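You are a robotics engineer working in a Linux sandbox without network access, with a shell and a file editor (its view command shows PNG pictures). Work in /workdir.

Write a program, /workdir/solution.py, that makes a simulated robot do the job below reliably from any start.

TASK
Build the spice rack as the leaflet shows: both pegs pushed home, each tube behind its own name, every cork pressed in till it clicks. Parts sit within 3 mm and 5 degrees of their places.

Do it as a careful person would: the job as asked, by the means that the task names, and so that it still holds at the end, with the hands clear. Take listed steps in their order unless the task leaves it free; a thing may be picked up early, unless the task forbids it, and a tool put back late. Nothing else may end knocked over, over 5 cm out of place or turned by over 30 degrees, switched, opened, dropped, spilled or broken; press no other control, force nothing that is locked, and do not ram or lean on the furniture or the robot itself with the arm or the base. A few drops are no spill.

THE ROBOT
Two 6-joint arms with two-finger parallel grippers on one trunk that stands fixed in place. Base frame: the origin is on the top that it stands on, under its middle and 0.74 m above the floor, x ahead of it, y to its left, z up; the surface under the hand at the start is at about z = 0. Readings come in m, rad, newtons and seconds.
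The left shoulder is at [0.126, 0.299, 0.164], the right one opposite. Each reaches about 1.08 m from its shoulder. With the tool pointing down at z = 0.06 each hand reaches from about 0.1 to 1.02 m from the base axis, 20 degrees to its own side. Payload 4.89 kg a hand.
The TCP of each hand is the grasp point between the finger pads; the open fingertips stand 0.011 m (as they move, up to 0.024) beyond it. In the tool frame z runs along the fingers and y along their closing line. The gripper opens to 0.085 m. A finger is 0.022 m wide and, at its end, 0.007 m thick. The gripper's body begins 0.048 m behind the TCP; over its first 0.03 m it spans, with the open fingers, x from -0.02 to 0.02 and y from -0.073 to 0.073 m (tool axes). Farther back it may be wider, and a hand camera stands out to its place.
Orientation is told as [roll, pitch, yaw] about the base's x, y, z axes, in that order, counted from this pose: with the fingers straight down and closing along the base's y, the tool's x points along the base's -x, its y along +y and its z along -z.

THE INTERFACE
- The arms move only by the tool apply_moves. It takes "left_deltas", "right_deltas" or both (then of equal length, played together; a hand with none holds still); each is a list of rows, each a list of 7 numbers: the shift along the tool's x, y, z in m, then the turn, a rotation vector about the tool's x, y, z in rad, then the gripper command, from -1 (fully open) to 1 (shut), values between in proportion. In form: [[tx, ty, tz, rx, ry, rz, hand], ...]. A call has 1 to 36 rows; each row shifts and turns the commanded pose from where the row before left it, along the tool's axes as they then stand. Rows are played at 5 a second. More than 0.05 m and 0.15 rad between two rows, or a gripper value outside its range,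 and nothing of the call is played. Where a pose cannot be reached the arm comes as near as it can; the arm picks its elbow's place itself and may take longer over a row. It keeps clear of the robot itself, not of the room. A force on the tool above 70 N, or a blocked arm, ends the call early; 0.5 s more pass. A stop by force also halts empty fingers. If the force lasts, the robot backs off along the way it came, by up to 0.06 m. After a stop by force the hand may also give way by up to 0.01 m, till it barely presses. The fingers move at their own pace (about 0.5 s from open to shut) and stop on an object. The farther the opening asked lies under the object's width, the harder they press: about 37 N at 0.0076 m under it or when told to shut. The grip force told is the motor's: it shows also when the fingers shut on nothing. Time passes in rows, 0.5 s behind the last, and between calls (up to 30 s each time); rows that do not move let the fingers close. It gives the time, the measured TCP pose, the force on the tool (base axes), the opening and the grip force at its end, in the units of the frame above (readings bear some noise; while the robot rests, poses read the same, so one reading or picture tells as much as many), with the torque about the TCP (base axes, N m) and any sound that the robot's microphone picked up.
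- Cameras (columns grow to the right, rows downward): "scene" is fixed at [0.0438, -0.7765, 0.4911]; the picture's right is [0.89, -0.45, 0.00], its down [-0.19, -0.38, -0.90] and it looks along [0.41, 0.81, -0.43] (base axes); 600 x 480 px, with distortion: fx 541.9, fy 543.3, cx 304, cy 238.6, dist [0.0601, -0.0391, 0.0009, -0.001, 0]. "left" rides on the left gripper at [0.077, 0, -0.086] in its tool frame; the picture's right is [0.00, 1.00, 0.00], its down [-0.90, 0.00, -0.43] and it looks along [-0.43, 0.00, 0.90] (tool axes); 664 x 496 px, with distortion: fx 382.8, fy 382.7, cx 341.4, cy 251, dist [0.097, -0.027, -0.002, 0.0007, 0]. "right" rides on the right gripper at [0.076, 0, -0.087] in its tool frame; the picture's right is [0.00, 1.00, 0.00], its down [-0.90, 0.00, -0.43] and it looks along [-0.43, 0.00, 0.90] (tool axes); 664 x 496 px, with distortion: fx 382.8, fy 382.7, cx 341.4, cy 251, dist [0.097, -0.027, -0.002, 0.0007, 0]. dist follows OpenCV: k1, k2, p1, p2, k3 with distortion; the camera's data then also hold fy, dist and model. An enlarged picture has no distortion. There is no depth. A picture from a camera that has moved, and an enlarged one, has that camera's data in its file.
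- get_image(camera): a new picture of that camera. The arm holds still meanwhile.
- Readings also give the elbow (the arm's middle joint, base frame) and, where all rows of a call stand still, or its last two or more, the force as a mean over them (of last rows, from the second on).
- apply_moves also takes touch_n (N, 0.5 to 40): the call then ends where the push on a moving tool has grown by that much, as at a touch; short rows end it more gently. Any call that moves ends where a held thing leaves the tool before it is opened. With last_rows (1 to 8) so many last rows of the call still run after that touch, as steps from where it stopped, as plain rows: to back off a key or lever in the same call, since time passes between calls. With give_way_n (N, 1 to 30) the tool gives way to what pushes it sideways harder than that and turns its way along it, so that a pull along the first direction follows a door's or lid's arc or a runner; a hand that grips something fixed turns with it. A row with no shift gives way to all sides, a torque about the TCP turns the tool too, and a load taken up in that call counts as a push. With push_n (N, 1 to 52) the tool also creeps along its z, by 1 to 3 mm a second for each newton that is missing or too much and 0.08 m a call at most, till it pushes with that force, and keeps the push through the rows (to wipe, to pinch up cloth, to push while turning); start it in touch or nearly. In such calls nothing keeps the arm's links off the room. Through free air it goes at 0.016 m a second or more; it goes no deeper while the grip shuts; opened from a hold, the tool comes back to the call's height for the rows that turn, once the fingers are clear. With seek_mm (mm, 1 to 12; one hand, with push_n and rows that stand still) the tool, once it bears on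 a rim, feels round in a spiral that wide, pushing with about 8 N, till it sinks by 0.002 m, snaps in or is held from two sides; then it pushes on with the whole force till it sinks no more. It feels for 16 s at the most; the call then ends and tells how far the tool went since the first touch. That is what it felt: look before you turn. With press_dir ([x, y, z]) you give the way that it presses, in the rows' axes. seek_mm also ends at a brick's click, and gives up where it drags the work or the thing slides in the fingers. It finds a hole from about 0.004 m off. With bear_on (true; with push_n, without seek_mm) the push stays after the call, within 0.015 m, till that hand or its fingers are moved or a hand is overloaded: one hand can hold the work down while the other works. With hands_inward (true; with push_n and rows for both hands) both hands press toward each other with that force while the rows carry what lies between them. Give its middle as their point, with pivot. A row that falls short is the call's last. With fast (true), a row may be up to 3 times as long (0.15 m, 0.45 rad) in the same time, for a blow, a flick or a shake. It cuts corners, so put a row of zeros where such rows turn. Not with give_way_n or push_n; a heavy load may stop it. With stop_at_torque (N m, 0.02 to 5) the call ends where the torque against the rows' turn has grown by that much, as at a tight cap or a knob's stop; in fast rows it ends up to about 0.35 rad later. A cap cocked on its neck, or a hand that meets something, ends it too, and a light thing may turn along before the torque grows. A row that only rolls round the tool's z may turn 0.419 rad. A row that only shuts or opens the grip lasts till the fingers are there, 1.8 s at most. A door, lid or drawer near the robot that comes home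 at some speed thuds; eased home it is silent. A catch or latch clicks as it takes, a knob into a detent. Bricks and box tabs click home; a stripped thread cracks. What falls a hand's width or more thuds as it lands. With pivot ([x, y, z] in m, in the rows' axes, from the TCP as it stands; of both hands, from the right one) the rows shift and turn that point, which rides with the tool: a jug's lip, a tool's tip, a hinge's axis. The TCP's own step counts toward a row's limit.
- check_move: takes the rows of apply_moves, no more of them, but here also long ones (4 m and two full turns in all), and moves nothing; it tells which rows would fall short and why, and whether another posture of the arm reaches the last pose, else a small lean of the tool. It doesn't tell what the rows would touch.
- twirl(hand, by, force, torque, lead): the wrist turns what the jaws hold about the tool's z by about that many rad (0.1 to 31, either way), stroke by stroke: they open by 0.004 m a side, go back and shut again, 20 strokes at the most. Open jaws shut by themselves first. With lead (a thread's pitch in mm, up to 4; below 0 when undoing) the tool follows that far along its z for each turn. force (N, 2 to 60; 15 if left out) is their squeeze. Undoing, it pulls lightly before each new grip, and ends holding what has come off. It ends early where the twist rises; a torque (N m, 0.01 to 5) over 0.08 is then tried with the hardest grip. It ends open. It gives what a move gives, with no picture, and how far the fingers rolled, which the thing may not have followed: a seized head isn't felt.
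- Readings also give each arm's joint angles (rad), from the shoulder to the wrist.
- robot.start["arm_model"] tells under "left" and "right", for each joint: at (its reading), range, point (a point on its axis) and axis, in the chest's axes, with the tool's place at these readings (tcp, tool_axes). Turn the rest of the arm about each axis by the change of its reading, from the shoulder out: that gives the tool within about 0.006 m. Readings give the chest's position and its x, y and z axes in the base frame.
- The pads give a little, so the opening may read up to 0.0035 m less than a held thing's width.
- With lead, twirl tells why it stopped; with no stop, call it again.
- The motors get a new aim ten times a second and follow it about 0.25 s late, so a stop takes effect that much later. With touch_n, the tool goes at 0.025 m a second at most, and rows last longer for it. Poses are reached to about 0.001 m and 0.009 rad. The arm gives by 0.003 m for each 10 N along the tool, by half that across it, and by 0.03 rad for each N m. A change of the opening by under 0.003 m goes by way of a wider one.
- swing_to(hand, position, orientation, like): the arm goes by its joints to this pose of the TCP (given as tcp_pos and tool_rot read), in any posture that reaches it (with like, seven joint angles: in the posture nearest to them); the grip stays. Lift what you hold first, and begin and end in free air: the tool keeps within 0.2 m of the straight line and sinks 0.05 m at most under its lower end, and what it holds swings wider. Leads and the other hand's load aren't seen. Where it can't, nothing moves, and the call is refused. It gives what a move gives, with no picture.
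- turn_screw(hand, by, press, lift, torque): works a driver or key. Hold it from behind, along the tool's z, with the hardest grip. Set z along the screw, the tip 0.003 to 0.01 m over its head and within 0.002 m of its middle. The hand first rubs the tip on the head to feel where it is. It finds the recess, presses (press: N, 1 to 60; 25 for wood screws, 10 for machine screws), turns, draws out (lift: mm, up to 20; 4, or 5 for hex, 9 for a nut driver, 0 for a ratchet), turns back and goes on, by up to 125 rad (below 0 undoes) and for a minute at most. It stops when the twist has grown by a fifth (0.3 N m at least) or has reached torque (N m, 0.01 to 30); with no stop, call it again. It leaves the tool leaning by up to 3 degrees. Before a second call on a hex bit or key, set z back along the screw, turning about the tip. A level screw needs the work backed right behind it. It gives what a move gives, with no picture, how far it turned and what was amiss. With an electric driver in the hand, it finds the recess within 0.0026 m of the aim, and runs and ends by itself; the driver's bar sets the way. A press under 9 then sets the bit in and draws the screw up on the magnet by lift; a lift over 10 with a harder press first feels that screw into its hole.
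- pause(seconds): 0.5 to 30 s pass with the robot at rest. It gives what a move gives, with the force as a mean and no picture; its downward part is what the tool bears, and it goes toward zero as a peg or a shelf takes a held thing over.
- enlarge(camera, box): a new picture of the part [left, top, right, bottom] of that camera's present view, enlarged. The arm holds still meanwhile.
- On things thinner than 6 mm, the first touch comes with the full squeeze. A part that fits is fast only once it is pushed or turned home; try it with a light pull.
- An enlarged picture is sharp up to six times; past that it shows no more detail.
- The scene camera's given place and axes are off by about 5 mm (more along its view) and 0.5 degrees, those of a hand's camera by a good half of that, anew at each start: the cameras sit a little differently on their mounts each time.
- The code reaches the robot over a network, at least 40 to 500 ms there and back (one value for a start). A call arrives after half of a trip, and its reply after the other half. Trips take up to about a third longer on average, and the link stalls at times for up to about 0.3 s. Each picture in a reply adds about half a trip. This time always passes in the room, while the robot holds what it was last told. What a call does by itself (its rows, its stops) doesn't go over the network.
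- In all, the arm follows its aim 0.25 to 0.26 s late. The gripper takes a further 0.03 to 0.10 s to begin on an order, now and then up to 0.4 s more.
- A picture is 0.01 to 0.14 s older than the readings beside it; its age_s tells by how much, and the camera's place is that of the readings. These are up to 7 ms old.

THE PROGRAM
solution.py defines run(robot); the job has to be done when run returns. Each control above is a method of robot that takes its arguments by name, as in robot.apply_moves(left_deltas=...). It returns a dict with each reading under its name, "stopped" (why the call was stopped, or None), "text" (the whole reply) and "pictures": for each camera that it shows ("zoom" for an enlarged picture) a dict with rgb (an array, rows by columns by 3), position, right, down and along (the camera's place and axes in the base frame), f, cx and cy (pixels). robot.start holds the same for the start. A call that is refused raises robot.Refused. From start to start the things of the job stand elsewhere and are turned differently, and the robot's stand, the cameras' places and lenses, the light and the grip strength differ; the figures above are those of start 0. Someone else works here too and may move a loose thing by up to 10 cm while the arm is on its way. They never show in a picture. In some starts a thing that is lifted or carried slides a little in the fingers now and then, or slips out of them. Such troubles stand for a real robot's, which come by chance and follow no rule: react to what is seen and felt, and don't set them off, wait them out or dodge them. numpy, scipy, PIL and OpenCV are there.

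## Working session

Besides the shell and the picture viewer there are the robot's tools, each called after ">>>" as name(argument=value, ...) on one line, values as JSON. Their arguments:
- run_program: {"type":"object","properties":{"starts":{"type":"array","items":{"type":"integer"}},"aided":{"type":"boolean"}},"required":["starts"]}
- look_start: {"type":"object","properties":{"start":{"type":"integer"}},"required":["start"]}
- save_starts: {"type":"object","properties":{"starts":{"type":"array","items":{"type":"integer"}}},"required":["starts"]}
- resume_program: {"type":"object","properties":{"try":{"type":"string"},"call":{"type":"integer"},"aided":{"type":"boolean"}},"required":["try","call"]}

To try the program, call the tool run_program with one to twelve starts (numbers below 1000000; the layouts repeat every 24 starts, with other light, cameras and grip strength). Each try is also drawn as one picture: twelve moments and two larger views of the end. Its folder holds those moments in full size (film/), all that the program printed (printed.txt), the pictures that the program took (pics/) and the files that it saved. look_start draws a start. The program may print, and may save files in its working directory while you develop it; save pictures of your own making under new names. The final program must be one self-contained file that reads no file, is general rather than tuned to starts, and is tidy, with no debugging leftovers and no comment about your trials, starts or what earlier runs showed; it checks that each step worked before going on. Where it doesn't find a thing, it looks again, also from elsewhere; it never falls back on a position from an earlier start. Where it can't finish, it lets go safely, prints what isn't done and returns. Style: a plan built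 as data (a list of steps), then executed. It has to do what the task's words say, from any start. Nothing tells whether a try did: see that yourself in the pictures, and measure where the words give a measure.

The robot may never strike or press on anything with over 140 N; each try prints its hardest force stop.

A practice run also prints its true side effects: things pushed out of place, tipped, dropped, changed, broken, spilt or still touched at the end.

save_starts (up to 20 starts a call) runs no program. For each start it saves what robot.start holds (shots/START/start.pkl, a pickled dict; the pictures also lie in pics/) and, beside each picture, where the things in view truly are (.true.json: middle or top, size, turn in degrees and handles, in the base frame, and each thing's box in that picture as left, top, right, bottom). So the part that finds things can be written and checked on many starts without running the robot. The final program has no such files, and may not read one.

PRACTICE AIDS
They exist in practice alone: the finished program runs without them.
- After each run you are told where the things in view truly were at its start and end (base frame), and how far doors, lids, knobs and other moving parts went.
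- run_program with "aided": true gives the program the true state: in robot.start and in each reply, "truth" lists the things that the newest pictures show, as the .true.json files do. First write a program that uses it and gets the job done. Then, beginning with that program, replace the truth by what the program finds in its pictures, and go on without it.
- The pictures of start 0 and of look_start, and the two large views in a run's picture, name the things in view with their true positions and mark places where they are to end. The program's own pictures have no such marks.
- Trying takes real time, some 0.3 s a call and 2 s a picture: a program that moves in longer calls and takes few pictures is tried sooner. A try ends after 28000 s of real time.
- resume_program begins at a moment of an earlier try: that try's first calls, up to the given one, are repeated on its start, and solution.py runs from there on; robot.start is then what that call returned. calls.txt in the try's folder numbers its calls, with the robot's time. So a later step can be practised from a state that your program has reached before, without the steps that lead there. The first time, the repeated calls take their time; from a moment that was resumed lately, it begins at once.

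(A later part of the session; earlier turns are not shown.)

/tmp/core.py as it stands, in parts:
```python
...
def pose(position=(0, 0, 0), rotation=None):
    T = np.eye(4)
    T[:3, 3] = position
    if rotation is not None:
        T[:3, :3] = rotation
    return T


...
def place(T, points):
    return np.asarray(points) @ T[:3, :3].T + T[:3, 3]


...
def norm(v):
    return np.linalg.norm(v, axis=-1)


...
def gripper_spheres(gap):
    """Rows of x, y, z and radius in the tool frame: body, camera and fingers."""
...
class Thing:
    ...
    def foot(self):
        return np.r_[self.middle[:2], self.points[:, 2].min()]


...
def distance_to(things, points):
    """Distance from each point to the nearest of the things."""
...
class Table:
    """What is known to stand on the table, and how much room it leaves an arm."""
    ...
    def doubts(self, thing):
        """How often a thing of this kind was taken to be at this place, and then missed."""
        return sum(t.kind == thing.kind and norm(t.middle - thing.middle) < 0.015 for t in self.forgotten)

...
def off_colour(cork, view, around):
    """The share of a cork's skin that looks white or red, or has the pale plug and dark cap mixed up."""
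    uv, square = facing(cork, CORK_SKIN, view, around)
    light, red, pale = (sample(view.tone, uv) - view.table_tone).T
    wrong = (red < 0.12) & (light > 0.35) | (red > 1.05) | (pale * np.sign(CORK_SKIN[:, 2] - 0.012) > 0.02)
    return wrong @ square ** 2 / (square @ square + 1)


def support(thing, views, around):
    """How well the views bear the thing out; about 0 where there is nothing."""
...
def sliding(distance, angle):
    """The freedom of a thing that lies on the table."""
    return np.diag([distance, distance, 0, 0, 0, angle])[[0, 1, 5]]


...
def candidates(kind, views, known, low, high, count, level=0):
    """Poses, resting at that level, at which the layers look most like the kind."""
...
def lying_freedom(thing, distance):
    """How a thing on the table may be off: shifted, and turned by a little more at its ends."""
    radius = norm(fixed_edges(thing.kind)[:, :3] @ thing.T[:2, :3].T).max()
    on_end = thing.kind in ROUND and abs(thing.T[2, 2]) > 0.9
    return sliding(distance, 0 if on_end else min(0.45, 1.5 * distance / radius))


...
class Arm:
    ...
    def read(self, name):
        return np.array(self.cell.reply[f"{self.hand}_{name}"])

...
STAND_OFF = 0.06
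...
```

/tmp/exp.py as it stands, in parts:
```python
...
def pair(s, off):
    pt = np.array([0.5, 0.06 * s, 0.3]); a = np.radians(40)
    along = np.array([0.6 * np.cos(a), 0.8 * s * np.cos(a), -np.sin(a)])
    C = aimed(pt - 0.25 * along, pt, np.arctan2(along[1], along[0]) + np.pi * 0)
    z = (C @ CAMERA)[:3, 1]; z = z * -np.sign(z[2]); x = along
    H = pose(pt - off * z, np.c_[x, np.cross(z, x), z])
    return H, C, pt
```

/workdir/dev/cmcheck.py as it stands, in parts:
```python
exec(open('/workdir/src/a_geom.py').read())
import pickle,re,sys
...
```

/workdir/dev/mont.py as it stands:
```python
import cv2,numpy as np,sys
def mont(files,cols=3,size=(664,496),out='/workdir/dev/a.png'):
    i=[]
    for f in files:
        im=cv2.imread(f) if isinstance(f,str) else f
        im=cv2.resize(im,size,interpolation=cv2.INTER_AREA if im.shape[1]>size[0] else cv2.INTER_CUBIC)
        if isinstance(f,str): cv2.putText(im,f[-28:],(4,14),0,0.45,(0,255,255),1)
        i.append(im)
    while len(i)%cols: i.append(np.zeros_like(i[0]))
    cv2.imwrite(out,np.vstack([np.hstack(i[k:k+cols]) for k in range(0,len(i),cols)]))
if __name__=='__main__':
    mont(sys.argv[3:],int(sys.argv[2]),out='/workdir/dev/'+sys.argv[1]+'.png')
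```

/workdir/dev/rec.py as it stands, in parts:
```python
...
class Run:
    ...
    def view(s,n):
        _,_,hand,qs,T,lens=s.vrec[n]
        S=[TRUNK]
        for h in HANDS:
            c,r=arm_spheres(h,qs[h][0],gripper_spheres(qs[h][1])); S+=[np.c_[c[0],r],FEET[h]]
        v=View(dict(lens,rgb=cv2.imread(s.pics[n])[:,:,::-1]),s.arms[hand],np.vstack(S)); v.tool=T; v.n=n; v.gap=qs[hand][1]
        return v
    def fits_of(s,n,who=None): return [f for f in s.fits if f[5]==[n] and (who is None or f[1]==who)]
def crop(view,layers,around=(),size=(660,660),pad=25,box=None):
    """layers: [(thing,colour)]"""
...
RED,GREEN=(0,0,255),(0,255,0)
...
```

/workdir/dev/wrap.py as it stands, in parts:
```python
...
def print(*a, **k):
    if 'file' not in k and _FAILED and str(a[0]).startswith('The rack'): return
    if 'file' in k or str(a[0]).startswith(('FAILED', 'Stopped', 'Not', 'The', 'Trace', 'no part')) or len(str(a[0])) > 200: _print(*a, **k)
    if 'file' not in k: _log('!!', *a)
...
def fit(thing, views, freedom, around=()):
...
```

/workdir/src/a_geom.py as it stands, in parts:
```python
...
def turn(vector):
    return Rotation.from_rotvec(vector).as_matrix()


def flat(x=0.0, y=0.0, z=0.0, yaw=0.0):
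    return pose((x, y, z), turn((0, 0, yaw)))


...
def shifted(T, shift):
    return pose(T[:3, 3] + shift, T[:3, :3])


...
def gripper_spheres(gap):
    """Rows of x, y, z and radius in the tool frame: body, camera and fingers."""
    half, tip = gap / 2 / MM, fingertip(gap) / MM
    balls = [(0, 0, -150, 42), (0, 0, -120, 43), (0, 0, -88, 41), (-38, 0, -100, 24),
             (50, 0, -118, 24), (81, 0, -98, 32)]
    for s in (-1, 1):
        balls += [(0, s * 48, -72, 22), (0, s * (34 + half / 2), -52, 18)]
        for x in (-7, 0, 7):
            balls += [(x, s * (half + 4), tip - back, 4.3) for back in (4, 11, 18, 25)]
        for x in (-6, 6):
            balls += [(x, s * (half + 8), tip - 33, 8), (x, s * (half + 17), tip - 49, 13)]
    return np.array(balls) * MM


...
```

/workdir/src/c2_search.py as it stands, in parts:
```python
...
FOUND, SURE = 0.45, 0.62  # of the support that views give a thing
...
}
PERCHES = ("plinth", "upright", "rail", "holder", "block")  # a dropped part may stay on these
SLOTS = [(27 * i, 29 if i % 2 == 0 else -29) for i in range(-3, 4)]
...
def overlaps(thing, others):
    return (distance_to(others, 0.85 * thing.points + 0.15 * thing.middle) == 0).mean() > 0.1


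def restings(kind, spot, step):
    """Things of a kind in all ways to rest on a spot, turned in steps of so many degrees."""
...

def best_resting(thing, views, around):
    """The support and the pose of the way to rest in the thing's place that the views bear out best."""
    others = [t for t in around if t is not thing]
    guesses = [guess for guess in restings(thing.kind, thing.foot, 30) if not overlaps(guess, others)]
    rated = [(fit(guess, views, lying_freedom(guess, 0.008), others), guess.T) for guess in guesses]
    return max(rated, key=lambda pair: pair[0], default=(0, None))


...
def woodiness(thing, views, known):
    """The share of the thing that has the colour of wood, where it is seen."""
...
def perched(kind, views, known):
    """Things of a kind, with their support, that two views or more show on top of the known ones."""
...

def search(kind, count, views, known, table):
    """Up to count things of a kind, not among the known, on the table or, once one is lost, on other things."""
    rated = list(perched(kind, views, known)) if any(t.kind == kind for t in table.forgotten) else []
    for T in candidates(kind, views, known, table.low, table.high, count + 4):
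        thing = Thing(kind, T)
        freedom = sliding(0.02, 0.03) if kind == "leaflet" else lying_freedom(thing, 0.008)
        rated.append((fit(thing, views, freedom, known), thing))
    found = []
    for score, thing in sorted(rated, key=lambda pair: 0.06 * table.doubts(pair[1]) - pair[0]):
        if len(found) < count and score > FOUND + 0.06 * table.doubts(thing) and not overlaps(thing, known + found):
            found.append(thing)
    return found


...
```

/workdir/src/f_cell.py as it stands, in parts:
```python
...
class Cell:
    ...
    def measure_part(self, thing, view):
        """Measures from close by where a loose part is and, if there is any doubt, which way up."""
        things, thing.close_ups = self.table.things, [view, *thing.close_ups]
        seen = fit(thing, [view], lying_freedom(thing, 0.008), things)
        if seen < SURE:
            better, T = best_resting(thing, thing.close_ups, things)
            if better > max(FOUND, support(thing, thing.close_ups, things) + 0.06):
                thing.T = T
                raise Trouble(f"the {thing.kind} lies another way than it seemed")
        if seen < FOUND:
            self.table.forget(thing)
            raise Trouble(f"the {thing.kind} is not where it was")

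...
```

View /workdir/dev/a.png

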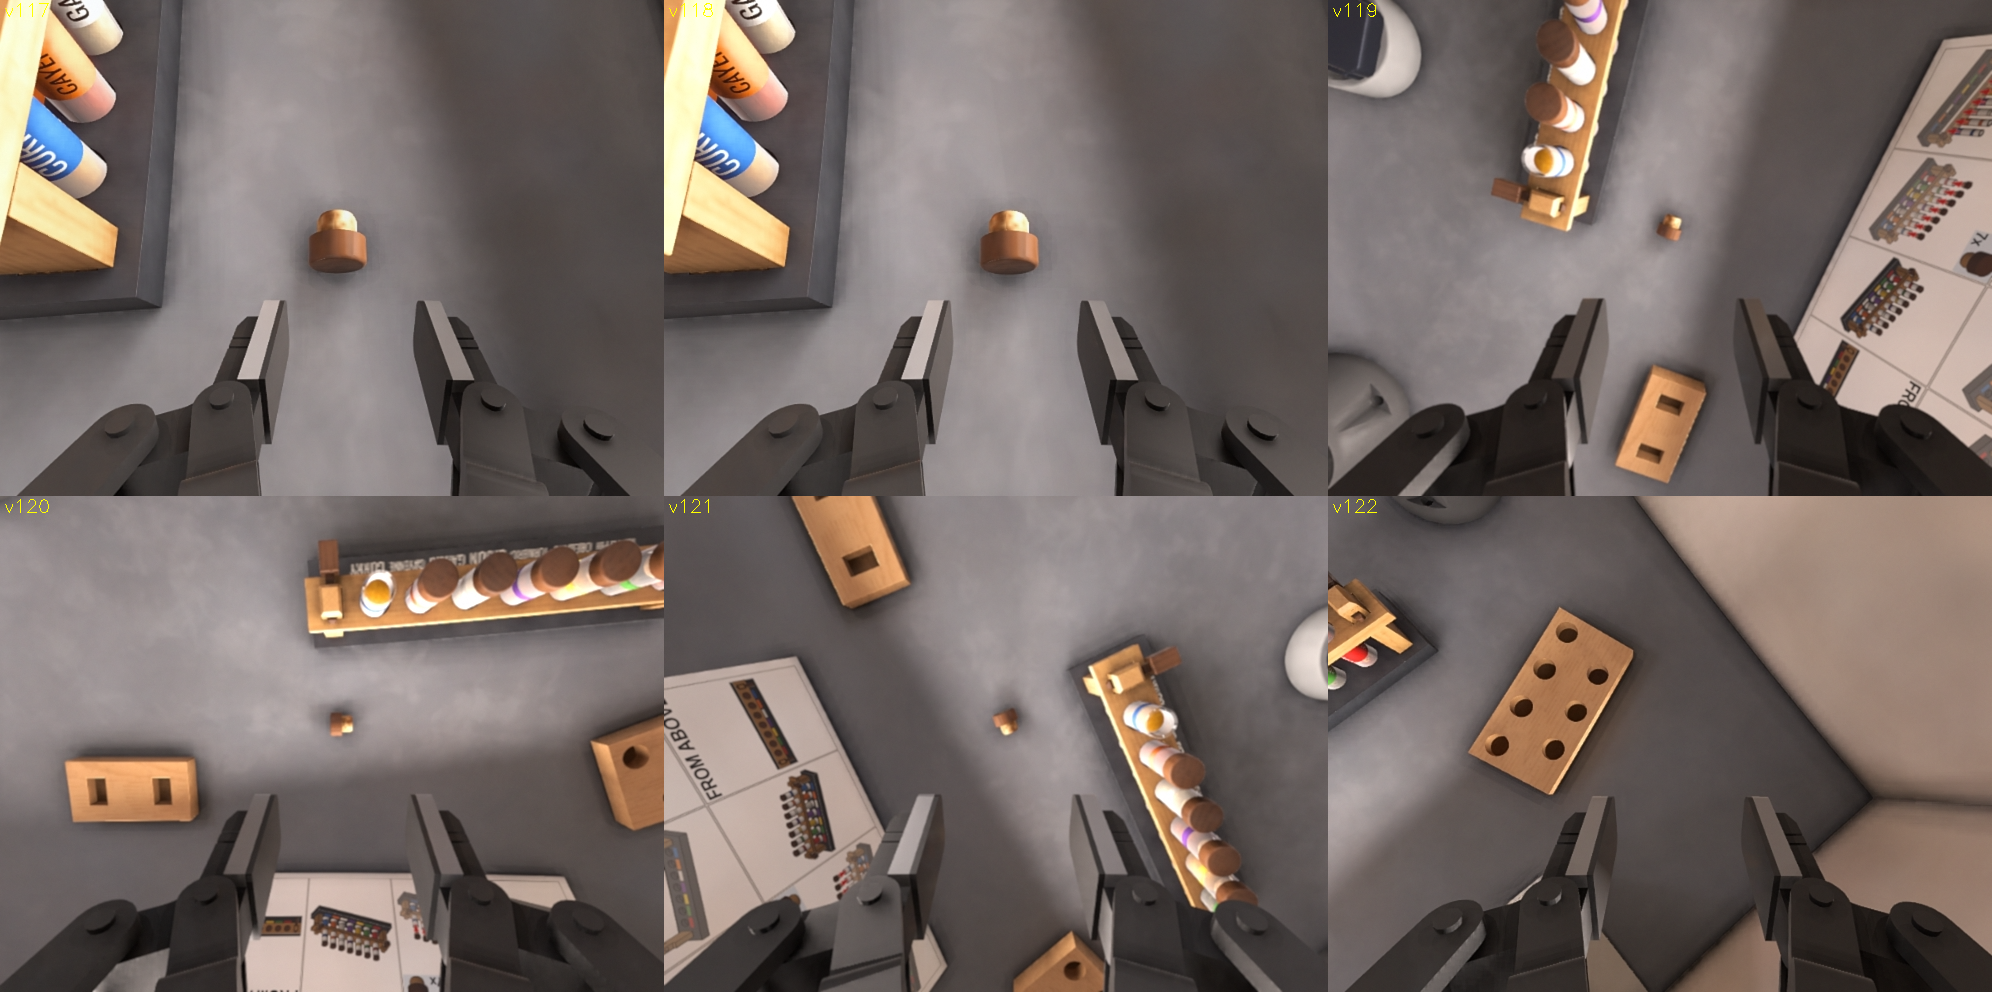

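```bash
cd /workdir; cat > /tmp/s1.py <<'E'
import sys; sys.path.insert(0,'/workdir/dev')
from rec import *
r=Run('029_start185'); st=r.states[-1]
known=[Thing(k,T,n,b) for k,T,n,b in st[3] if b or k not in('cork',)]
for ns in ([119,120,121],range(122,130),range(130,138)):
    views=[r.view(n) for n in ns]
    for T in candidates('cork',views,known,st[5],st[6],5):
        t=Thing('cork',T); m=t.middle
        s=fit(t,views,lying_freedom(t,0.008),known)
        if norm(m[:2]-[.36,-.06])<.04 or s>.4: print(m*1e3,t.middle*1e3,t.T[:3,2],round(s,2),[round(off_colour(t,v,known),2) for v in views])
    print()
E
python3 /tmp/s1.py
```

```text
[352.5 -61.   12.5] [351.63 -60.7   12.5 ] [0. 0. 1.] 0.33 [np.float64(0.41), np.float64(0.49), np.float64(0.51)]
[352.5 -61.   13. ] [346.92 -65.2   13.  ] [ 0. -0. -1.] -0.06 [np.float64(0.95), np.float64(0.88), np.float64(0.76)]
[352.5 -61.   12.9] [352.38 -60.39  12.9 ] [ 0.02 -1.    0.  ] 0.48 [np.float64(0.0), np.float64(0.0), np.float64(0.0)]
[353.03 -62.4   12.9 ] [353.34 -62.45  12.9 ] [-0.98  0.21  0.  ] 0.29 [np.float64(0.24), np.float64(0.2), np.float64(0.19)]
[351.48 -62.31  12.9 ] [348.65 -62.08  12.9 ] [0.78 0.62 0.  ] -0.22 [np.float64(0.79), np.float64(0.78), np.float64(0.74)]
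[352.04 -61.84  12.9 ] [351.41 -60.88  12.9 ] [1.   0.04 0.  ] 0.12 [np.float64(0.46), np.float64(0.46), np.float64(0.46)]
[352.05 -61.35  12.9 ] [348.69 -60.26  12.9 ] [-0.01  1.    0.  ] -0.01 [np.float64(0.67), np.float64(0.68), np.float64(0.74)]
[352.   -60.    12.58] [352.56 -62.04  12.58] [-0.05 -0.92  0.39] 0.39 [np.float64(0.0), np.float64(0.0), np.float64(0.0)]
[352.7  -62.46  12.58] [354.88 -63.46  12.58] [-0.88  0.28  0.39] 0.38 [np.float64(0.33), np.float64(0.31), np.float64(0.32)]
[350.05 -62.89  12.58] [348.44 -62.76  12.58] [0.89 0.25 0.39] 0.16 [np.float64(0.52), np.float64(0.6), np.float64(0.56)]
[350.59 -61.68  12.58] [349.16 -61.47  12.58] [ 0.54 -0.74  0.39] 0.21 [np.float64(0.17), np.float64(0.12), np.float64(0.09)]
[352.33 -61.39  12.58] [349.73 -59.88  12.58] [-0.84 -0.37  0.39] 0.3 [np.float64(0.13), np.float64(0.11), np.float64(0.1)]

[352.5 -61.   12.5] [354.47 -61.01  12.5 ] [0. 0. 1.] 0.22 [np.float64(0.0), np.float64(0.0), np.float64(0.6), np.float64(0.61), np.float64(0.4), np.float64(0.0), np.float64(0.47), np.float64(0.45)]
[352.5 -63.5  13. ] [350.82 -65.75  13.  ] [ 0. -0. -1.] 0.04 [np.float64(0.0), np.float64(0.0), np.float64(0.46), np.float64(0.52), np.float64(0.87), np.float64(0.0), np.float64(0.47), np.float64(0.56)]
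[352.5 -61.   12.9] [352.52 -60.66  12.9 ] [-0. -1.  0.] 0.46 [np.float64(0.0), np.float64(0.0), np.float64(0.15), np.float64(0.03), np.float64(0.0), np.float64(0.0), np.float64(0.0), np.float64(0.0)]
[353.03 -62.4   12.9 ] [352.61 -64.86  12.9 ] [-0.95  0.31  0.  ] 0.22 [np.float64(0.0), np.float64(0.0), np.float64(0.36), np.float64(0.17), np.float64(0.12), np.float64(0.0), np.float64(0.25), np.float64(0.32)]
[351.48 -64.81  12.9 ] [350.46 -65.66  12.9 ] [0.8 0.6 0. ] -0.14 [np.float64(0.0), np.float64(0.0), np.float64(0.8), np.float64(0.79), np.float64(0.55), np.float64(0.0), np.float64(0.56), np.float64(0.67)]
[352.04 -61.84  12.9 ] [351.75 -61.13  12.9 ] [1.   0.01 0.  ] 0.09 [np.float64(0.0), np.float64(0.0), np.float64(0.41), np.float64(0.45), np.float64(0.48), np.float64(0.0), np.float64(0.46), np.float64(0.39)]
[352.05 -63.85  12.9 ] [348.8  -60.97  12.9 ] [0.02 1.   0.  ] -0.05 [np.float64(0.0), np.float64(0.0), np.float64(0.46), np.float64(0.76), np.float64(0.83), np.float64(0.0), np.float64(0.61), np.float64(0.79)]
[352.96 -62.12  12.58] [352.38 -64.83  12.58] [ 0.06 -0.92  0.39] 0.33 [np.float64(0.0), np.float64(0.0), np.float64(0.18), np.float64(0.0), np.float64(0.01), np.float64(0.0), np.float64(0.0), np.float64(0.0)]
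[353.98 -62.68  12.58] [354.56 -63.31  12.58] [-0.9   0.21  0.39] 0.29 [np.float64(0.0), np.float64(0.0), np.float64(0.31), np.float64(0.35), np.float64(0.25), np.float64(0.0), np.float64(0.23), np.float64(0.34)]
[352.55 -62.89  12.58] [351.16 -65.72  12.58] [0.86 0.33 0.39] 0.08 [np.float64(0.0), np.float64(0.0), np.float64(0.59), np.float64(0.61), np.float64(0.42), np.float64(0.0), np.float64(0.42), np.float64(0.56)]
[353.86 -60.73  12.58] [350.47 -58.55  12.58] [-0.49 -0.78  0.39] 0.2 [np.float64(0.0), np.float64(0.0), np.float64(0.43), np.float64(0.29), np.float64(0.08), np.float64(0.0), np.float64(0.18), np.float64(0.22)]
[352.28 -62.32  12.58] [353.16 -66.84  12.58] [-0.21  0.9   0.39] 0.05 [np.float64(0.0), np.float64(0.0), np.float64(0.68), np.float64(0.64), np.float64(0.17), np.float64(0.0), np.float64(0.39), np.float64(0.55)]

[352.5 -61.   12.5] [352.3  -60.77  12.5 ] [0. 0. 1.] 0.26 [np.float64(0.0), np.float64(0.84), np.float64(0.51), np.float64(0.59), np.float64(0.44), np.float64(0.4), np.float64(0.43), np.float64(0.47)]
[352.5 -63.5  13. ] [348.75 -65.17  13.  ] [ 0. -0. -1.] 0.03 [np.float64(0.0), np.float64(0.1), np.float64(0.63), np.float64(0.59), np.float64(0.86), np.float64(0.7), np.float64(0.85), np.float64(0.88)]
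[352.5 -61.   12.9] [352.55 -60.18  12.9 ] [ 0.01 -1.    0.  ] 0.45 [np.float64(0.0), np.float64(0.08), np.float64(0.25), np.float64(0.08), np.float64(0.0), np.float64(0.05), np.float64(0.0), np.float64(0.0)]
[353.03 -62.4   12.9 ] [353.13 -62.72  12.9 ] [-0.96  0.28  0.  ] 0.21 [np.float64(0.0), np.float64(0.51), np.float64(0.3), np.float64(0.21), np.float64(0.2), np.float64(0.28), np.float64(0.26), np.float64(0.22)]
[351.48 -62.31  12.9 ] [353.24 -62.1   12.9 ] [0.81 0.59 0.  ] -0.14 [np.float64(0.0), np.float64(0.54), np.float64(0.57), np.float64(0.65), np.float64(0.72), np.float64(0.63), np.float64(0.72), np.float64(0.79)]
[352.04 -61.84  12.9 ] [352.   -61.67  12.9 ] [1.   0.05 0.  ] 0.1 [np.float64(0.0), np.float64(0.45), np.float64(0.47), np.float64(0.44), np.float64(0.48), np.float64(0.44), np.float64(0.5), np.float64(0.54)]
[352.05 -63.85  12.9 ] [348.6 -60.5  12.9] [0.01 1.   0.  ] 0.03 [np.float64(0.0), np.float64(0.5), np.float64(0.56), np.float64(0.62), np.float64(0.8), np.float64(0.67), np.float64(0.61), np.float64(0.73)]
[352.96 -62.12  12.58] [352.41 -62.13  12.58] [ 0.09 -0.92  0.39] 0.28 [np.float64(0.0), np.float64(0.17), np.float64(0.35), np.float64(0.2), np.float64(0.01), np.float64(0.05), np.float64(0.0), np.float64(0.0)]
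[353.98 -62.68  12.58] [354.64 -64.53  12.58] [-0.85  0.36  0.39] 0.24 [np.float64(0.0), np.float64(0.68), np.float64(0.29), np.float64(0.34), np.float64(0.28), np.float64(0.29), np.float64(0.32), np.float64(0.29)]
[352.55 -62.89  12.58] [348.32 -64.73  12.58] [0.85 0.35 0.39] 0.13 [np.float64(0.0), np.float64(0.69), np.float64(0.65), np.float64(0.56), np.float64(0.5), np.float64(0.37), np.float64(0.4), np.float64(0.43)]
[353.86 -60.73  12.58] [354.42 -60.7   12.58] [-0.29 -0.87  0.39] 0.15 [np.float64(0.0), np.float64(0.41), np.float64(0.45), np.float64(0.41), np.float64(0.02), np.float64(0.1), np.float64(0.05), np.float64(0.05)]
[352.28 -62.32  12.58] [353.41 -66.79  12.58] [-0.24  0.89  0.39] 0.05 [np.float64(0.0), np.float64(0.93), np.float64(0.62), np.float64(0.72), np.float64(0.16), np.float64(0.19), np.float64(0.37), np.float64(0.5)]
```

```bash
cd /workdir; for s in 174 181 188; do echo "#### $s"; awk '/== upright 2/,0' runs/029_start$s/log.txt | grep  "^pick\|measure_part\|!!\|pick F" | cut -c1-150 | head -24; done
```

```text
#### 174
pick upright  at [ 408.3 -111.7   23. ] right cost 4.8 lean 45 call 157
   fit measure_part upright v[32] s=0.34 d=[ 1.2  2.3  1.2  3.8  0.  -3.8]
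!! upright 2: the upright is not where it was
pick upright  at [366.2 118.5  50.5] right cost 0.2 lean 0 call 170
   fit measure_part upright v[36] s=0.28 d=[   0.9    1.1    0.     0.8    0.  -262.9]
!! upright 2: the upright is not where it was
pick upright  at [407.2 -27.9  23. ] right cost 4.8 lean 45 call 187
   fit measure_part upright v[40] s=0.35 d=[  0.9  -3.5   0.9  47.8   0.2 -47.6]
!! upright 2: the upright is not where it was
pick upright  at [404.7 115.9  23. ] right cost 4.4 lean 45 call 200
   fit measure_part upright v[44] s=0.36 d=[ -3.7   3.1  -3.7 -20.8  -0.1  20.9]
!! upright 2: the upright is not where it was
pick upright  at [408.1  50.6  23. ] right cost 4.9 lean 45 call 217
   fit measure_part upright v[48] s=0.37 d=[ 0.3 -1.1  0.3  0.2  0.  -0.2]
!! upright 2: the upright is not where it was
pick-drag upright [326.9 223.3   9. ]
!! upright 2: the upright could not be gripped where it lay, and was drawn out
!! no part for upright 2 was found
!! FAILED upright 2
!! Not done: upright 2, rail, peg 1, peg 2, tube 1, tube 2, tube 3, tube 4, tube 5, tube 6, tube 7, cork 1, cork 2, cork 3, cork 4, cork 5, cork 6, co
#### 181
pick upright  at [395.  -69.8  23. ] left cost 4.1 lean 45 call 98
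   fit measure_part upright v[23] s=0.29 d=[-6.2  2.1 -6.1 -8.2  0.   8.3]
!! upright 2: the upright is not where it was
pick upright  at [398.4 125.7  23. ] left cost 4.8 lean 45 call 115
   fit measure_part upright v[27] s=0.28 d=[ -2.2   0.8  -2.2 -40.9  -0.2  40.9]
!! upright 2: the upright is not where it was
pick upright  at [344.1  36.6   9. ] left cost 4.3 lean 90 call 128
   fit measure_part upright v[31] s=0.39 d=[ -1.8   0.9   0.   -0.1  -0.  -10.4]
!! upright 2: the upright is not where it was
!! no part for upright 2 was found
!! FAILED upright 2
!! Not done: upright 2, rail, peg 1, peg 2, tube 1, tube 2, tube 3, tube 4, tube 5, tube 6, tube 7, cork 1, cork 2, cork 3, cork 4, cork 5, cork 6, co
#### 188
pick upright  at [ 617.6 -260.5   50.5] right cost 1.3 lean 8 call 80
   fit measure_part upright v[19] s=0.84 d=[-0.2  1.1  0.   2.3 -0.  15.8]
   call 83 t=168 right pick F=[ 0.2  0.7 -0.4] gap=0.0345
   call 85 t=171 right pick F=[-0.4  0.1  0.2] gap=0.0177
!! INJECT upright 2 row 21/29 at [367. 168. 197.]
!! upright 2: the upright slipped out of the fingers
pick upright  at [448.7 189.8   9. ] left cost 4.5 lean 90 call 102
   fit measure_part upright v[23] s=0.79 d=[-0.   0.1  0.   0.  -0.   3.4]
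   call 105 t=222 left pick F=[-0.9 -0.3  1.2] gap=0.0604 stopped in row 10 (left hand): the force on the tool changed by as much as was asked; the co
!! upright 2: the fingers met something on their way to the upright
pick upright  at [448.8 190.    9. ] left cost 5.5 lean 90 call 117
   fit measure_part upright v[27] s=0.80 d=[ 0.1  0.2 -0.   0.   0.   0.6]
   call 120 t=257 left pick F=[-0.8 -0.9  1.6] gap=0.0604 stopped in row 10 (left hand): the force on the tool changed by as much as was asked; the co
!! upright 2: the fingers met something on their way to the upright
pick upright  at [448.7 190.    9. ] left cost 6.5 lean 90 call 132
   fit measure_part upright v[31] s=0.79 d=[ 0.1 -0.2  0.  -0.   0.   1.6]
   call 135 t=294 left pick F=[-0.2 -0.2  1.3] gap=0.0604 stopped in row 9 (left hand): the force on the tool changed by as much as was asked; the com
!! upright 2: the fingers met something on their way to the upright
pick upright  at [448.8 190.    9. ] left cost 7.5 lean 90 call 147
   fit measure_part upright v[35] s=0.79 d=[-0.   0.2  0.  -0.  -0.  -0.6]
   call 150 t=331 left pick F=[-1.  -0.3  0.3] gap=0.06 stopped in row 12 (left hand): the force on the tool changed by as much as was asked; the comm
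!! upright 2: the fingers met something on their way to the upright
pick upright  at [448.8 189.9   9. ] left cost 8.5 lean 90 call 162
   fit measure_part upright v[39] s=0.79 d=[ 0.3  0.2 -0.  -0.   0.   1.6]
```

```bash
cd /workdir; cat > /tmp/v2.py <<'E'
import sys; sys.path.insert(0,'/workdir/dev')
from rec import *
ims=[]
for a in sys.argv[1:]:
    s,n=a.split(':'); v=Run(s).view(int(n)); im=v.rgb[:,:,::-1].astype(np.uint8).copy(); cv2.putText(im,a,(4,16),0,0.6,(0,255,255),1); ims.append(im)
mont(ims,min(3,len(ims)),(664,496))
E
python3 /tmp/v2.py 029_start188:23 029_start188:24 029_start174:33 029_start174:53 029_start181:24 029_start181:25; awk '/== upright 2/,0' runs/029_start188/log.txt | grep  "^pick\|measure_part\|!!\|pick F" | cut -c1-150 | tail -14; tail -30 runs/029_start188/printed.txt | cut -c1-300
```

```text
   fit measure_part upright v[39] s=0.79 d=[ 0.3  0.2 -0.  -0.   0.   1.6]
   call 165 t=370 left pick F=[ 0.2  0.5 -0.5] gap=0.0603 stopped in row 11 (left hand): the force on the tool changed by as much as was asked; the co
!! upright 2: the fingers met something on their way to the upright
pick upright  at [377.   99.6  23. ] left cost 4.1 lean 45 call 177
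   fit measure_part upright v[43] s=0.36 d=[  0.6   2.4   0.6 -25.   -0.   25. ]
!! upright 2: the upright is not where it was
pick upright  at [ 345.3 -133.8   23. ] left cost 4.5 lean 45 call 190
   fit measure_part upright v[47] s=0.34 d=[  1.2   3.7   1.2 -19.9  -0.1  20. ]
!! upright 2: the upright is not where it was
pick upright  at [369.4  56.9  23. ] left cost 4.6 lean 45 call 207
   fit measure_part upright v[51] s=0.29 d=[ -2.9  -3.3  -2.9  40.1  -0.  -40. ]
!! upright 2: the upright is not where it was
!! FAILED upright 2
!! Not done: upright 2, rail, peg 1, peg 2, tube 1, tube 2, tube 3, tube 4, tube 5, tube 6, tube 7, cork 1, cork 2, cork 3, cork 4, cork 5, cork 6, co
FAILED upright 2
Not done: upright 2, rail, peg 1, peg 2, tube 1, tube 2, tube 3, tube 4, tube 5, tube 6, tube 7, cork 1, cork 2, cork 3, cork 4, cork 5, cork 6, cork 7
real 818s cpu 175s calls 211 pics 52
```

View /workdir/dev/a.png

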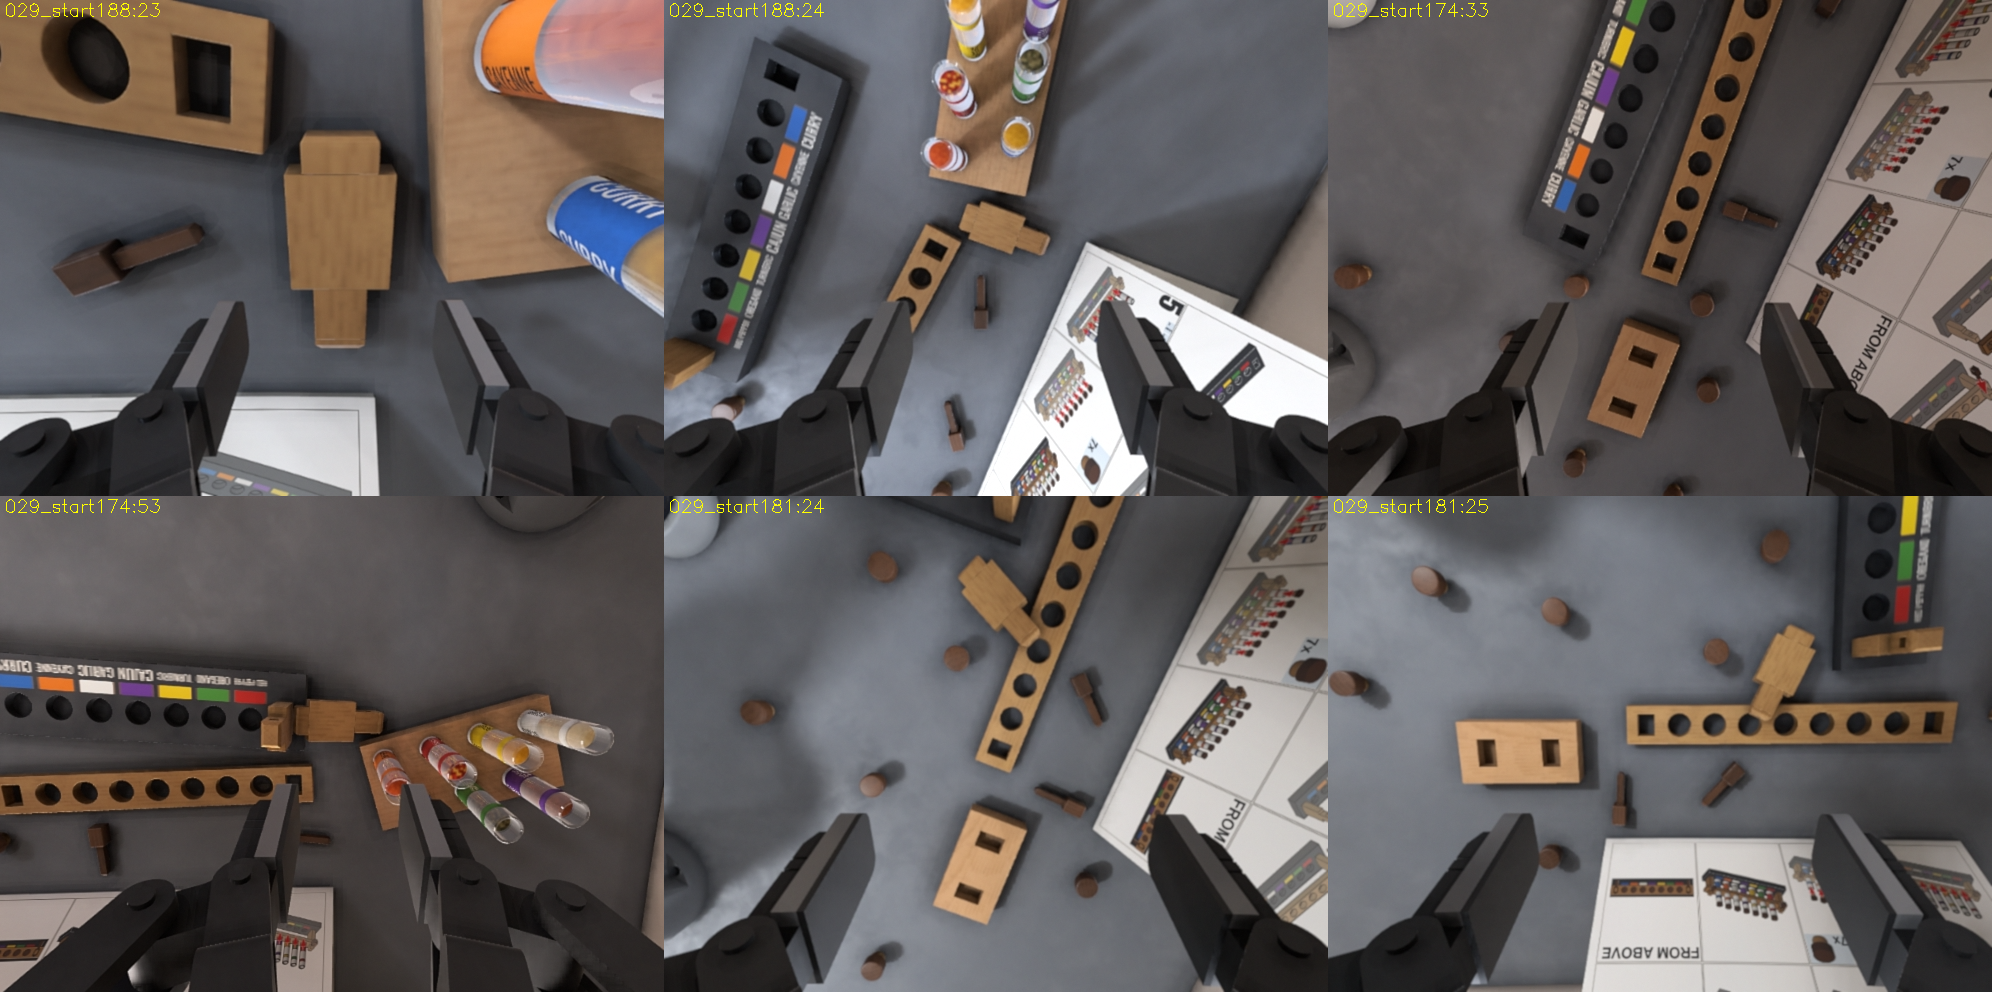

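```bash
cd /workdir; cat > /tmp/v3.py <<'E'
import sys; sys.path.insert(0,'/workdir/dev')
from rec import *
r=Run('029_start188'); v=r.view(23); f=r.fits_of(23,'measure_part')[0]
ar=[Thing(k,T) for k,T in f[8]]; t=Thing('upright',f[4])
tool=v.tool@pose((0,0,STAND_OFF)); S=gripper_spheres(0.06); c=place(tool,S[:,:3])
print(tool[:3,3]*1e3, tool[:3,2])
for a in ar:
    d=distance_to([a],c)-S[:,3]
    if d.min()<0.02: print(a.kind,a.middle*1e3,round(d.min()*1e3,1),S[d.argmin()]*1e3,c[d.argmin()]*1e3)
im=crop(v,[(t,GREEN)]+[(a,RED) for a in ar if norm(a.middle-t.middle)<0.25],ar,size=(1328,992),box=(0,0,664,496))
cv2.imwrite('dev/a.png',im)
E
python3 /tmp/v3.py; grep -n "^10[3-6] \|^103\|^105" runs/029_start188/calls.txt | cut -c1-400
```

```text
[449.18 189.2   22.6 ] [ 0.  0. -1.]
holder [381.77 327.54  14.  ] 2.4 [  6.    38.   -14.75   8.  ] [442.26 227.06  37.33]
tube [422.64 280.01  74.65] 15.2 [  0.  48. -72.  22.] [447.86 237.19  94.6 ]
tube [370.1  243.28  74.65] 11.5 [ 81.   0. -98.  32.] [367.91 187.33 120.36]
103:103 217.3 s get_image
104:104 219.1 s apply_moves
105:105 221.7 s apply_moves
106:106 223.4 s apply_moves
```

View /workdir/dev/a.png

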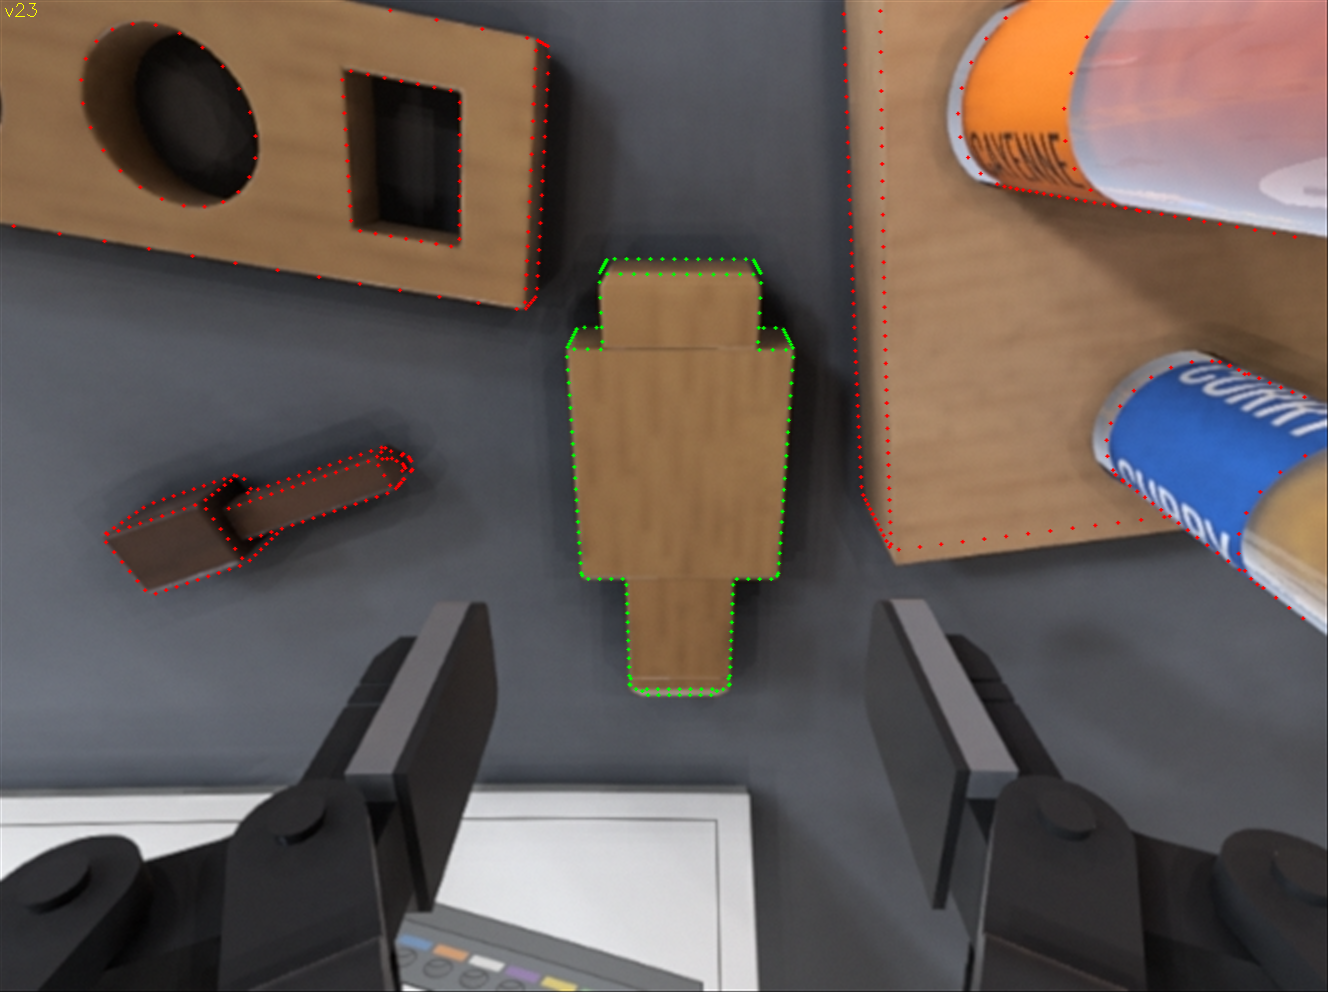

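```bash
cd /workdir; rm -rf /tmp/src_029; cp -r src /tmp/src_029; cat > /tmp/ed.py <<'E'
import re
def sub(f,a,b,n=1):
    p='/workdir/src/'+f; s=open(p).read(); assert s.count(a)==n,(f,a,s.count(a)); open(p,'w').write(s.replace(a,b))
E
cat > /tmp/e1.py <<'E'
exec(open('/tmp/ed.py').read())
sub('a_geom.py','''(0, s * (34 + half / 2), -52, 18)]''','''(0, s * (34 + half / 2), -52, 18), (0, s * (half + 6), tip - 19, 6)]''')
sub('c2_search.py','''def search(kind, count, views, known, table):
    """Up to count things of a kind, not among the known, on the table or, once one is lost, on other things."""
    rated = list(perched(kind, views, known)) if any(t.kind == kind for t in table.forgotten) else []
    for T in candidates(kind, views, known, table.low, table.high, count + 4):
        thing = Thing(kind, T)
        freedom = sliding(0.02, 0.03) if kind == "leaflet" else lying_freedom(thing, 0.008)
        rated.append((fit(thing, views, freedom, known), thing))
    found = []
    for score, thing in sorted(rated, key=lambda pair: 0.06 * table.doubts(pair[1]) - pair[0]):
        if len(found) < count and score > FOUND + 0.06 * table.doubts(thing) and not overlaps(thing, known + found):
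            found.append(thing)
    return found
''','''def search(kind, count, views, known, table, least=FOUND):
    """Up to count things of a kind, not among the known, on the table or, once one is lost, on other things."""
    things = [Thing(kind, T) for T in candidates(kind, views, known, table.low, table.high, count + 4)]
    rated = [(fit(t, views, sliding(0.02, 0.03) if kind == "leaflet" else lying_freedom(t, 0.008), known), t)
             for t in things]
    if any(t.kind == kind for t in table.forgotten):
        if kind in SMALL:
            rated = [(score, thing) for score, thing in rated if woodiness(thing, views, known) > 0.6]
            rated += [pair for _, thing in rated for pair in askew(thing, views, known)]
        rated += perched(kind, views, known)
    found = []
    for score, thing in sorted(rated, key=lambda pair: 0.06 * table.doubts(pair[1]) - pair[0]):
        if len(found) < count and score > least + 0.06 * table.doubts(thing) and not overlaps(thing, known + found):
            found.append(thing)
    return found
''')
sub('c2_search.py','''PERCHES = (''','''SMALL = ("upright", "peg", "cork")  # wooden parts that may come to lean on other things
PERCHES = (''')
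sub('c2_search.py','''def best_resting(thing, views, around):
    """The support and the pose of the way to rest in the thing's place that the views bear out best."""
    others = [t for t in around if t is not thing]
    guesses = [guess for guess in restings(thing.kind, thing.foot, 30) if not overlaps(guess, others)]
    rated = [(fit(guess, views, lying_freedom(guess, 0.008), others), guess.T) for guess in guesses]
    return max(rated, key=lambda pair: pair[0], default=(0, None))
''','''def askew(thing, views, others):
    """Things in this one's place that lean on one of the others, with their support less a doubt."""
    level_axes = thing.T[:3, np.argsort(np.abs(thing.T[2, :3]))[:2]].T
    freedom = np.vstack([lying_freedom(thing, 0.008), np.diag([0, 0, 0.004, 0.1, 0.1, 0])[2:5]])
    for axis, tilt in product(level_axes, (0.15, -0.15, 0.35, -0.35, 0.6, -0.6)):
        guess = Thing(thing.kind, pose(rotation=turn(tilt * axis)) @ thing.T)
        guess.T = shifted(guess.T, thing.foot - guess.foot)
        if distance_to(others, guess.points).min() < 0.008:
            score = fit(guess, views, freedom, others)
            if distance_to(others, guess.points).min() < 0.003 and guess.foot[2] > -0.003:
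                yield score - 0.08, guess


def best_resting(thing, views, around):
    """The support and the thing for the way to rest in this one's place that the views bear out best."""
    others = [t for t in around if t is not thing]
    rated = [(fit(t, views, lying_freedom(t, 0.008), others), t)
             for t in restings(thing.kind, thing.foot, 30) if not overlaps(t, others)]
    rated += askew(thing, views, others) if thing.kind in SMALL else []
    return max(rated, key=lambda pair: pair[0], default=(0, thing))
''')
sub('f_cell.py','''            better, T = best_resting(thing, thing.close_ups, things)
            if better > max(FOUND, support(thing, thing.close_ups, things) + 0.06):
                thing.T = T
''','''            better, guess = best_resting(thing, thing.close_ups, things)
            if better > max(FOUND, support(thing, thing.close_ups, things) + 0.06):
                thing.T = guess.T
''')
E
python3 /tmp/e1.py; cat > /tmp/s2.py <<'E'
import sys,time; sys.path.insert(0,'/workdir/dev')
from rec import *
def go(name,si,kind,sets,show=None):
    r=Run(name); st=r.states[si]
    tb=Table(); tb.low,tb.high=st[5],st[6]; tb.forgotten=[Thing(kind,flat(9,9))]
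    known=[Thing(k,T,n,b) for k,T,n,b in st[3] if b or k!=kind]
    for ns in sets:
        views=[r.view(n) for n in ns]; t0=time.time()
        for t in search(kind,2,views,known,tb,0.3):
            print(name,list(ns)[:3],t.middle*1e3,'z row',t.T[2,:3],'foot',round(t.foot[2]*1e3,1),round(support(t,views,known),2),'wood',round(woodiness(t,views,known),2),f'{time.time()-t0:.0f}s')
go('029_start181',1,'upright',[(20,21,22),(24,25,26),(28,29,30),(32,33,34),range(35,43)])
go('029_start174',1,'upright',[(33,34,35),(37,38,39),(53,54,55),range(56,64)])
go('029_start188',1,'upright',[(24,25,26),(44,45,46)])
E
python3 /tmp/s2.py
```

```text
029_start181 [20, 21, 22] [ 355.59 -178.55   50.5 ] z row [0. 0. 1.] foot 0.0 0.78 wood 1.0 31s
029_start181 [20, 21, 22] [345.39  37.2   16.06] z row [-0.98  0.05  0.18] foot -2.4 0.59 wood 0.99 31s
029_start181 [24, 25, 26] [344.35  38.13  16.5 ] z row [-0.98  0.07  0.16] foot -1.6 0.69 wood 1.0 38s
029_start181 [24, 25, 26] [398.42 125.72  23.  ] z row [-1.  0.  0.] foot 14.0 0.49 wood 0.89 38s
029_start181 [28, 29, 30] [344.06  36.58   9.  ] z row [-1.  0.  0.] foot 0.0 0.66 wood 1.0 44s
029_start181 [28, 29, 30] [399.89 -67.35  23.  ] z row [-1.  0.  0.] foot 14.0 0.51 wood 0.91 44s
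029_start181 [32, 33, 34] [345.35  38.15  17.04] z row [-0.99  0.05  0.15] foot -0.3 0.67 wood 1.0 39s
029_start181 [35, 36, 37] [344.71  38.36  16.77] z row [-0.99  0.06  0.16] foot -0.9 0.69 wood 1.0 59s
029_start181 [35, 36, 37] [399.6  175.03  23.  ] z row [-1.  0.  0.] foot 14.0 0.34 wood 0.9 59s
029_start174 [33, 34, 35] [402.56 122.53  23.  ] z row [-1.  0.  0.] foot 14.0 0.49 wood 0.95 18s
029_start174 [33, 34, 35] [408.72 -34.08  23.  ] z row [-1.  0.  0.] foot 14.0 0.47 wood 0.81 18s
029_start174 [37, 38, 39] [328.54 217.67  23.22] z row [-0.96 -0.01 -0.28] foot 1.2 0.75 wood 1.0 38s
029_start174 [37, 38, 39] [ 410.48 -110.97   23.  ] z row [-1.  0.  0.] foot 14.0 0.51 wood 0.99 38s
029_start174 [53, 54, 55] [327.65 218.55  21.71] z row [-0.96 -0.03 -0.28] foot -0.2 0.72 wood 1.0 36s
029_start174 [56, 57, 58] [327.57 218.77  22.29] z row [-0.96 -0.01 -0.27] foot 0.8 0.7 wood 1.0 42s
029_start174 [56, 57, 58] [407.65 121.54  23.  ] z row [-1.  0.  0.] foot 14.0 0.35 wood 0.87 42s
029_start188 [24, 25, 26] [448.82 189.98   9.  ] z row [-1.  0.  0.] foot -0.0 0.75 wood 1.0 24s
029_start188 [24, 25, 26] [377.28 100.26  23.  ] z row [-1.  0.  0.] foot 14.0 0.5 wood 0.92 24s
029_start188 [44, 45, 46] [448.9  189.75   9.  ] z row [-1.  0.  0.] foot 0.0 0.73 wood 1.0 30s
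029_start188 [44, 45, 46] [374.44 358.18  50.  ] z row [0. 1. 0.] foot 28.0 0.57 wood 0.99 30s
```

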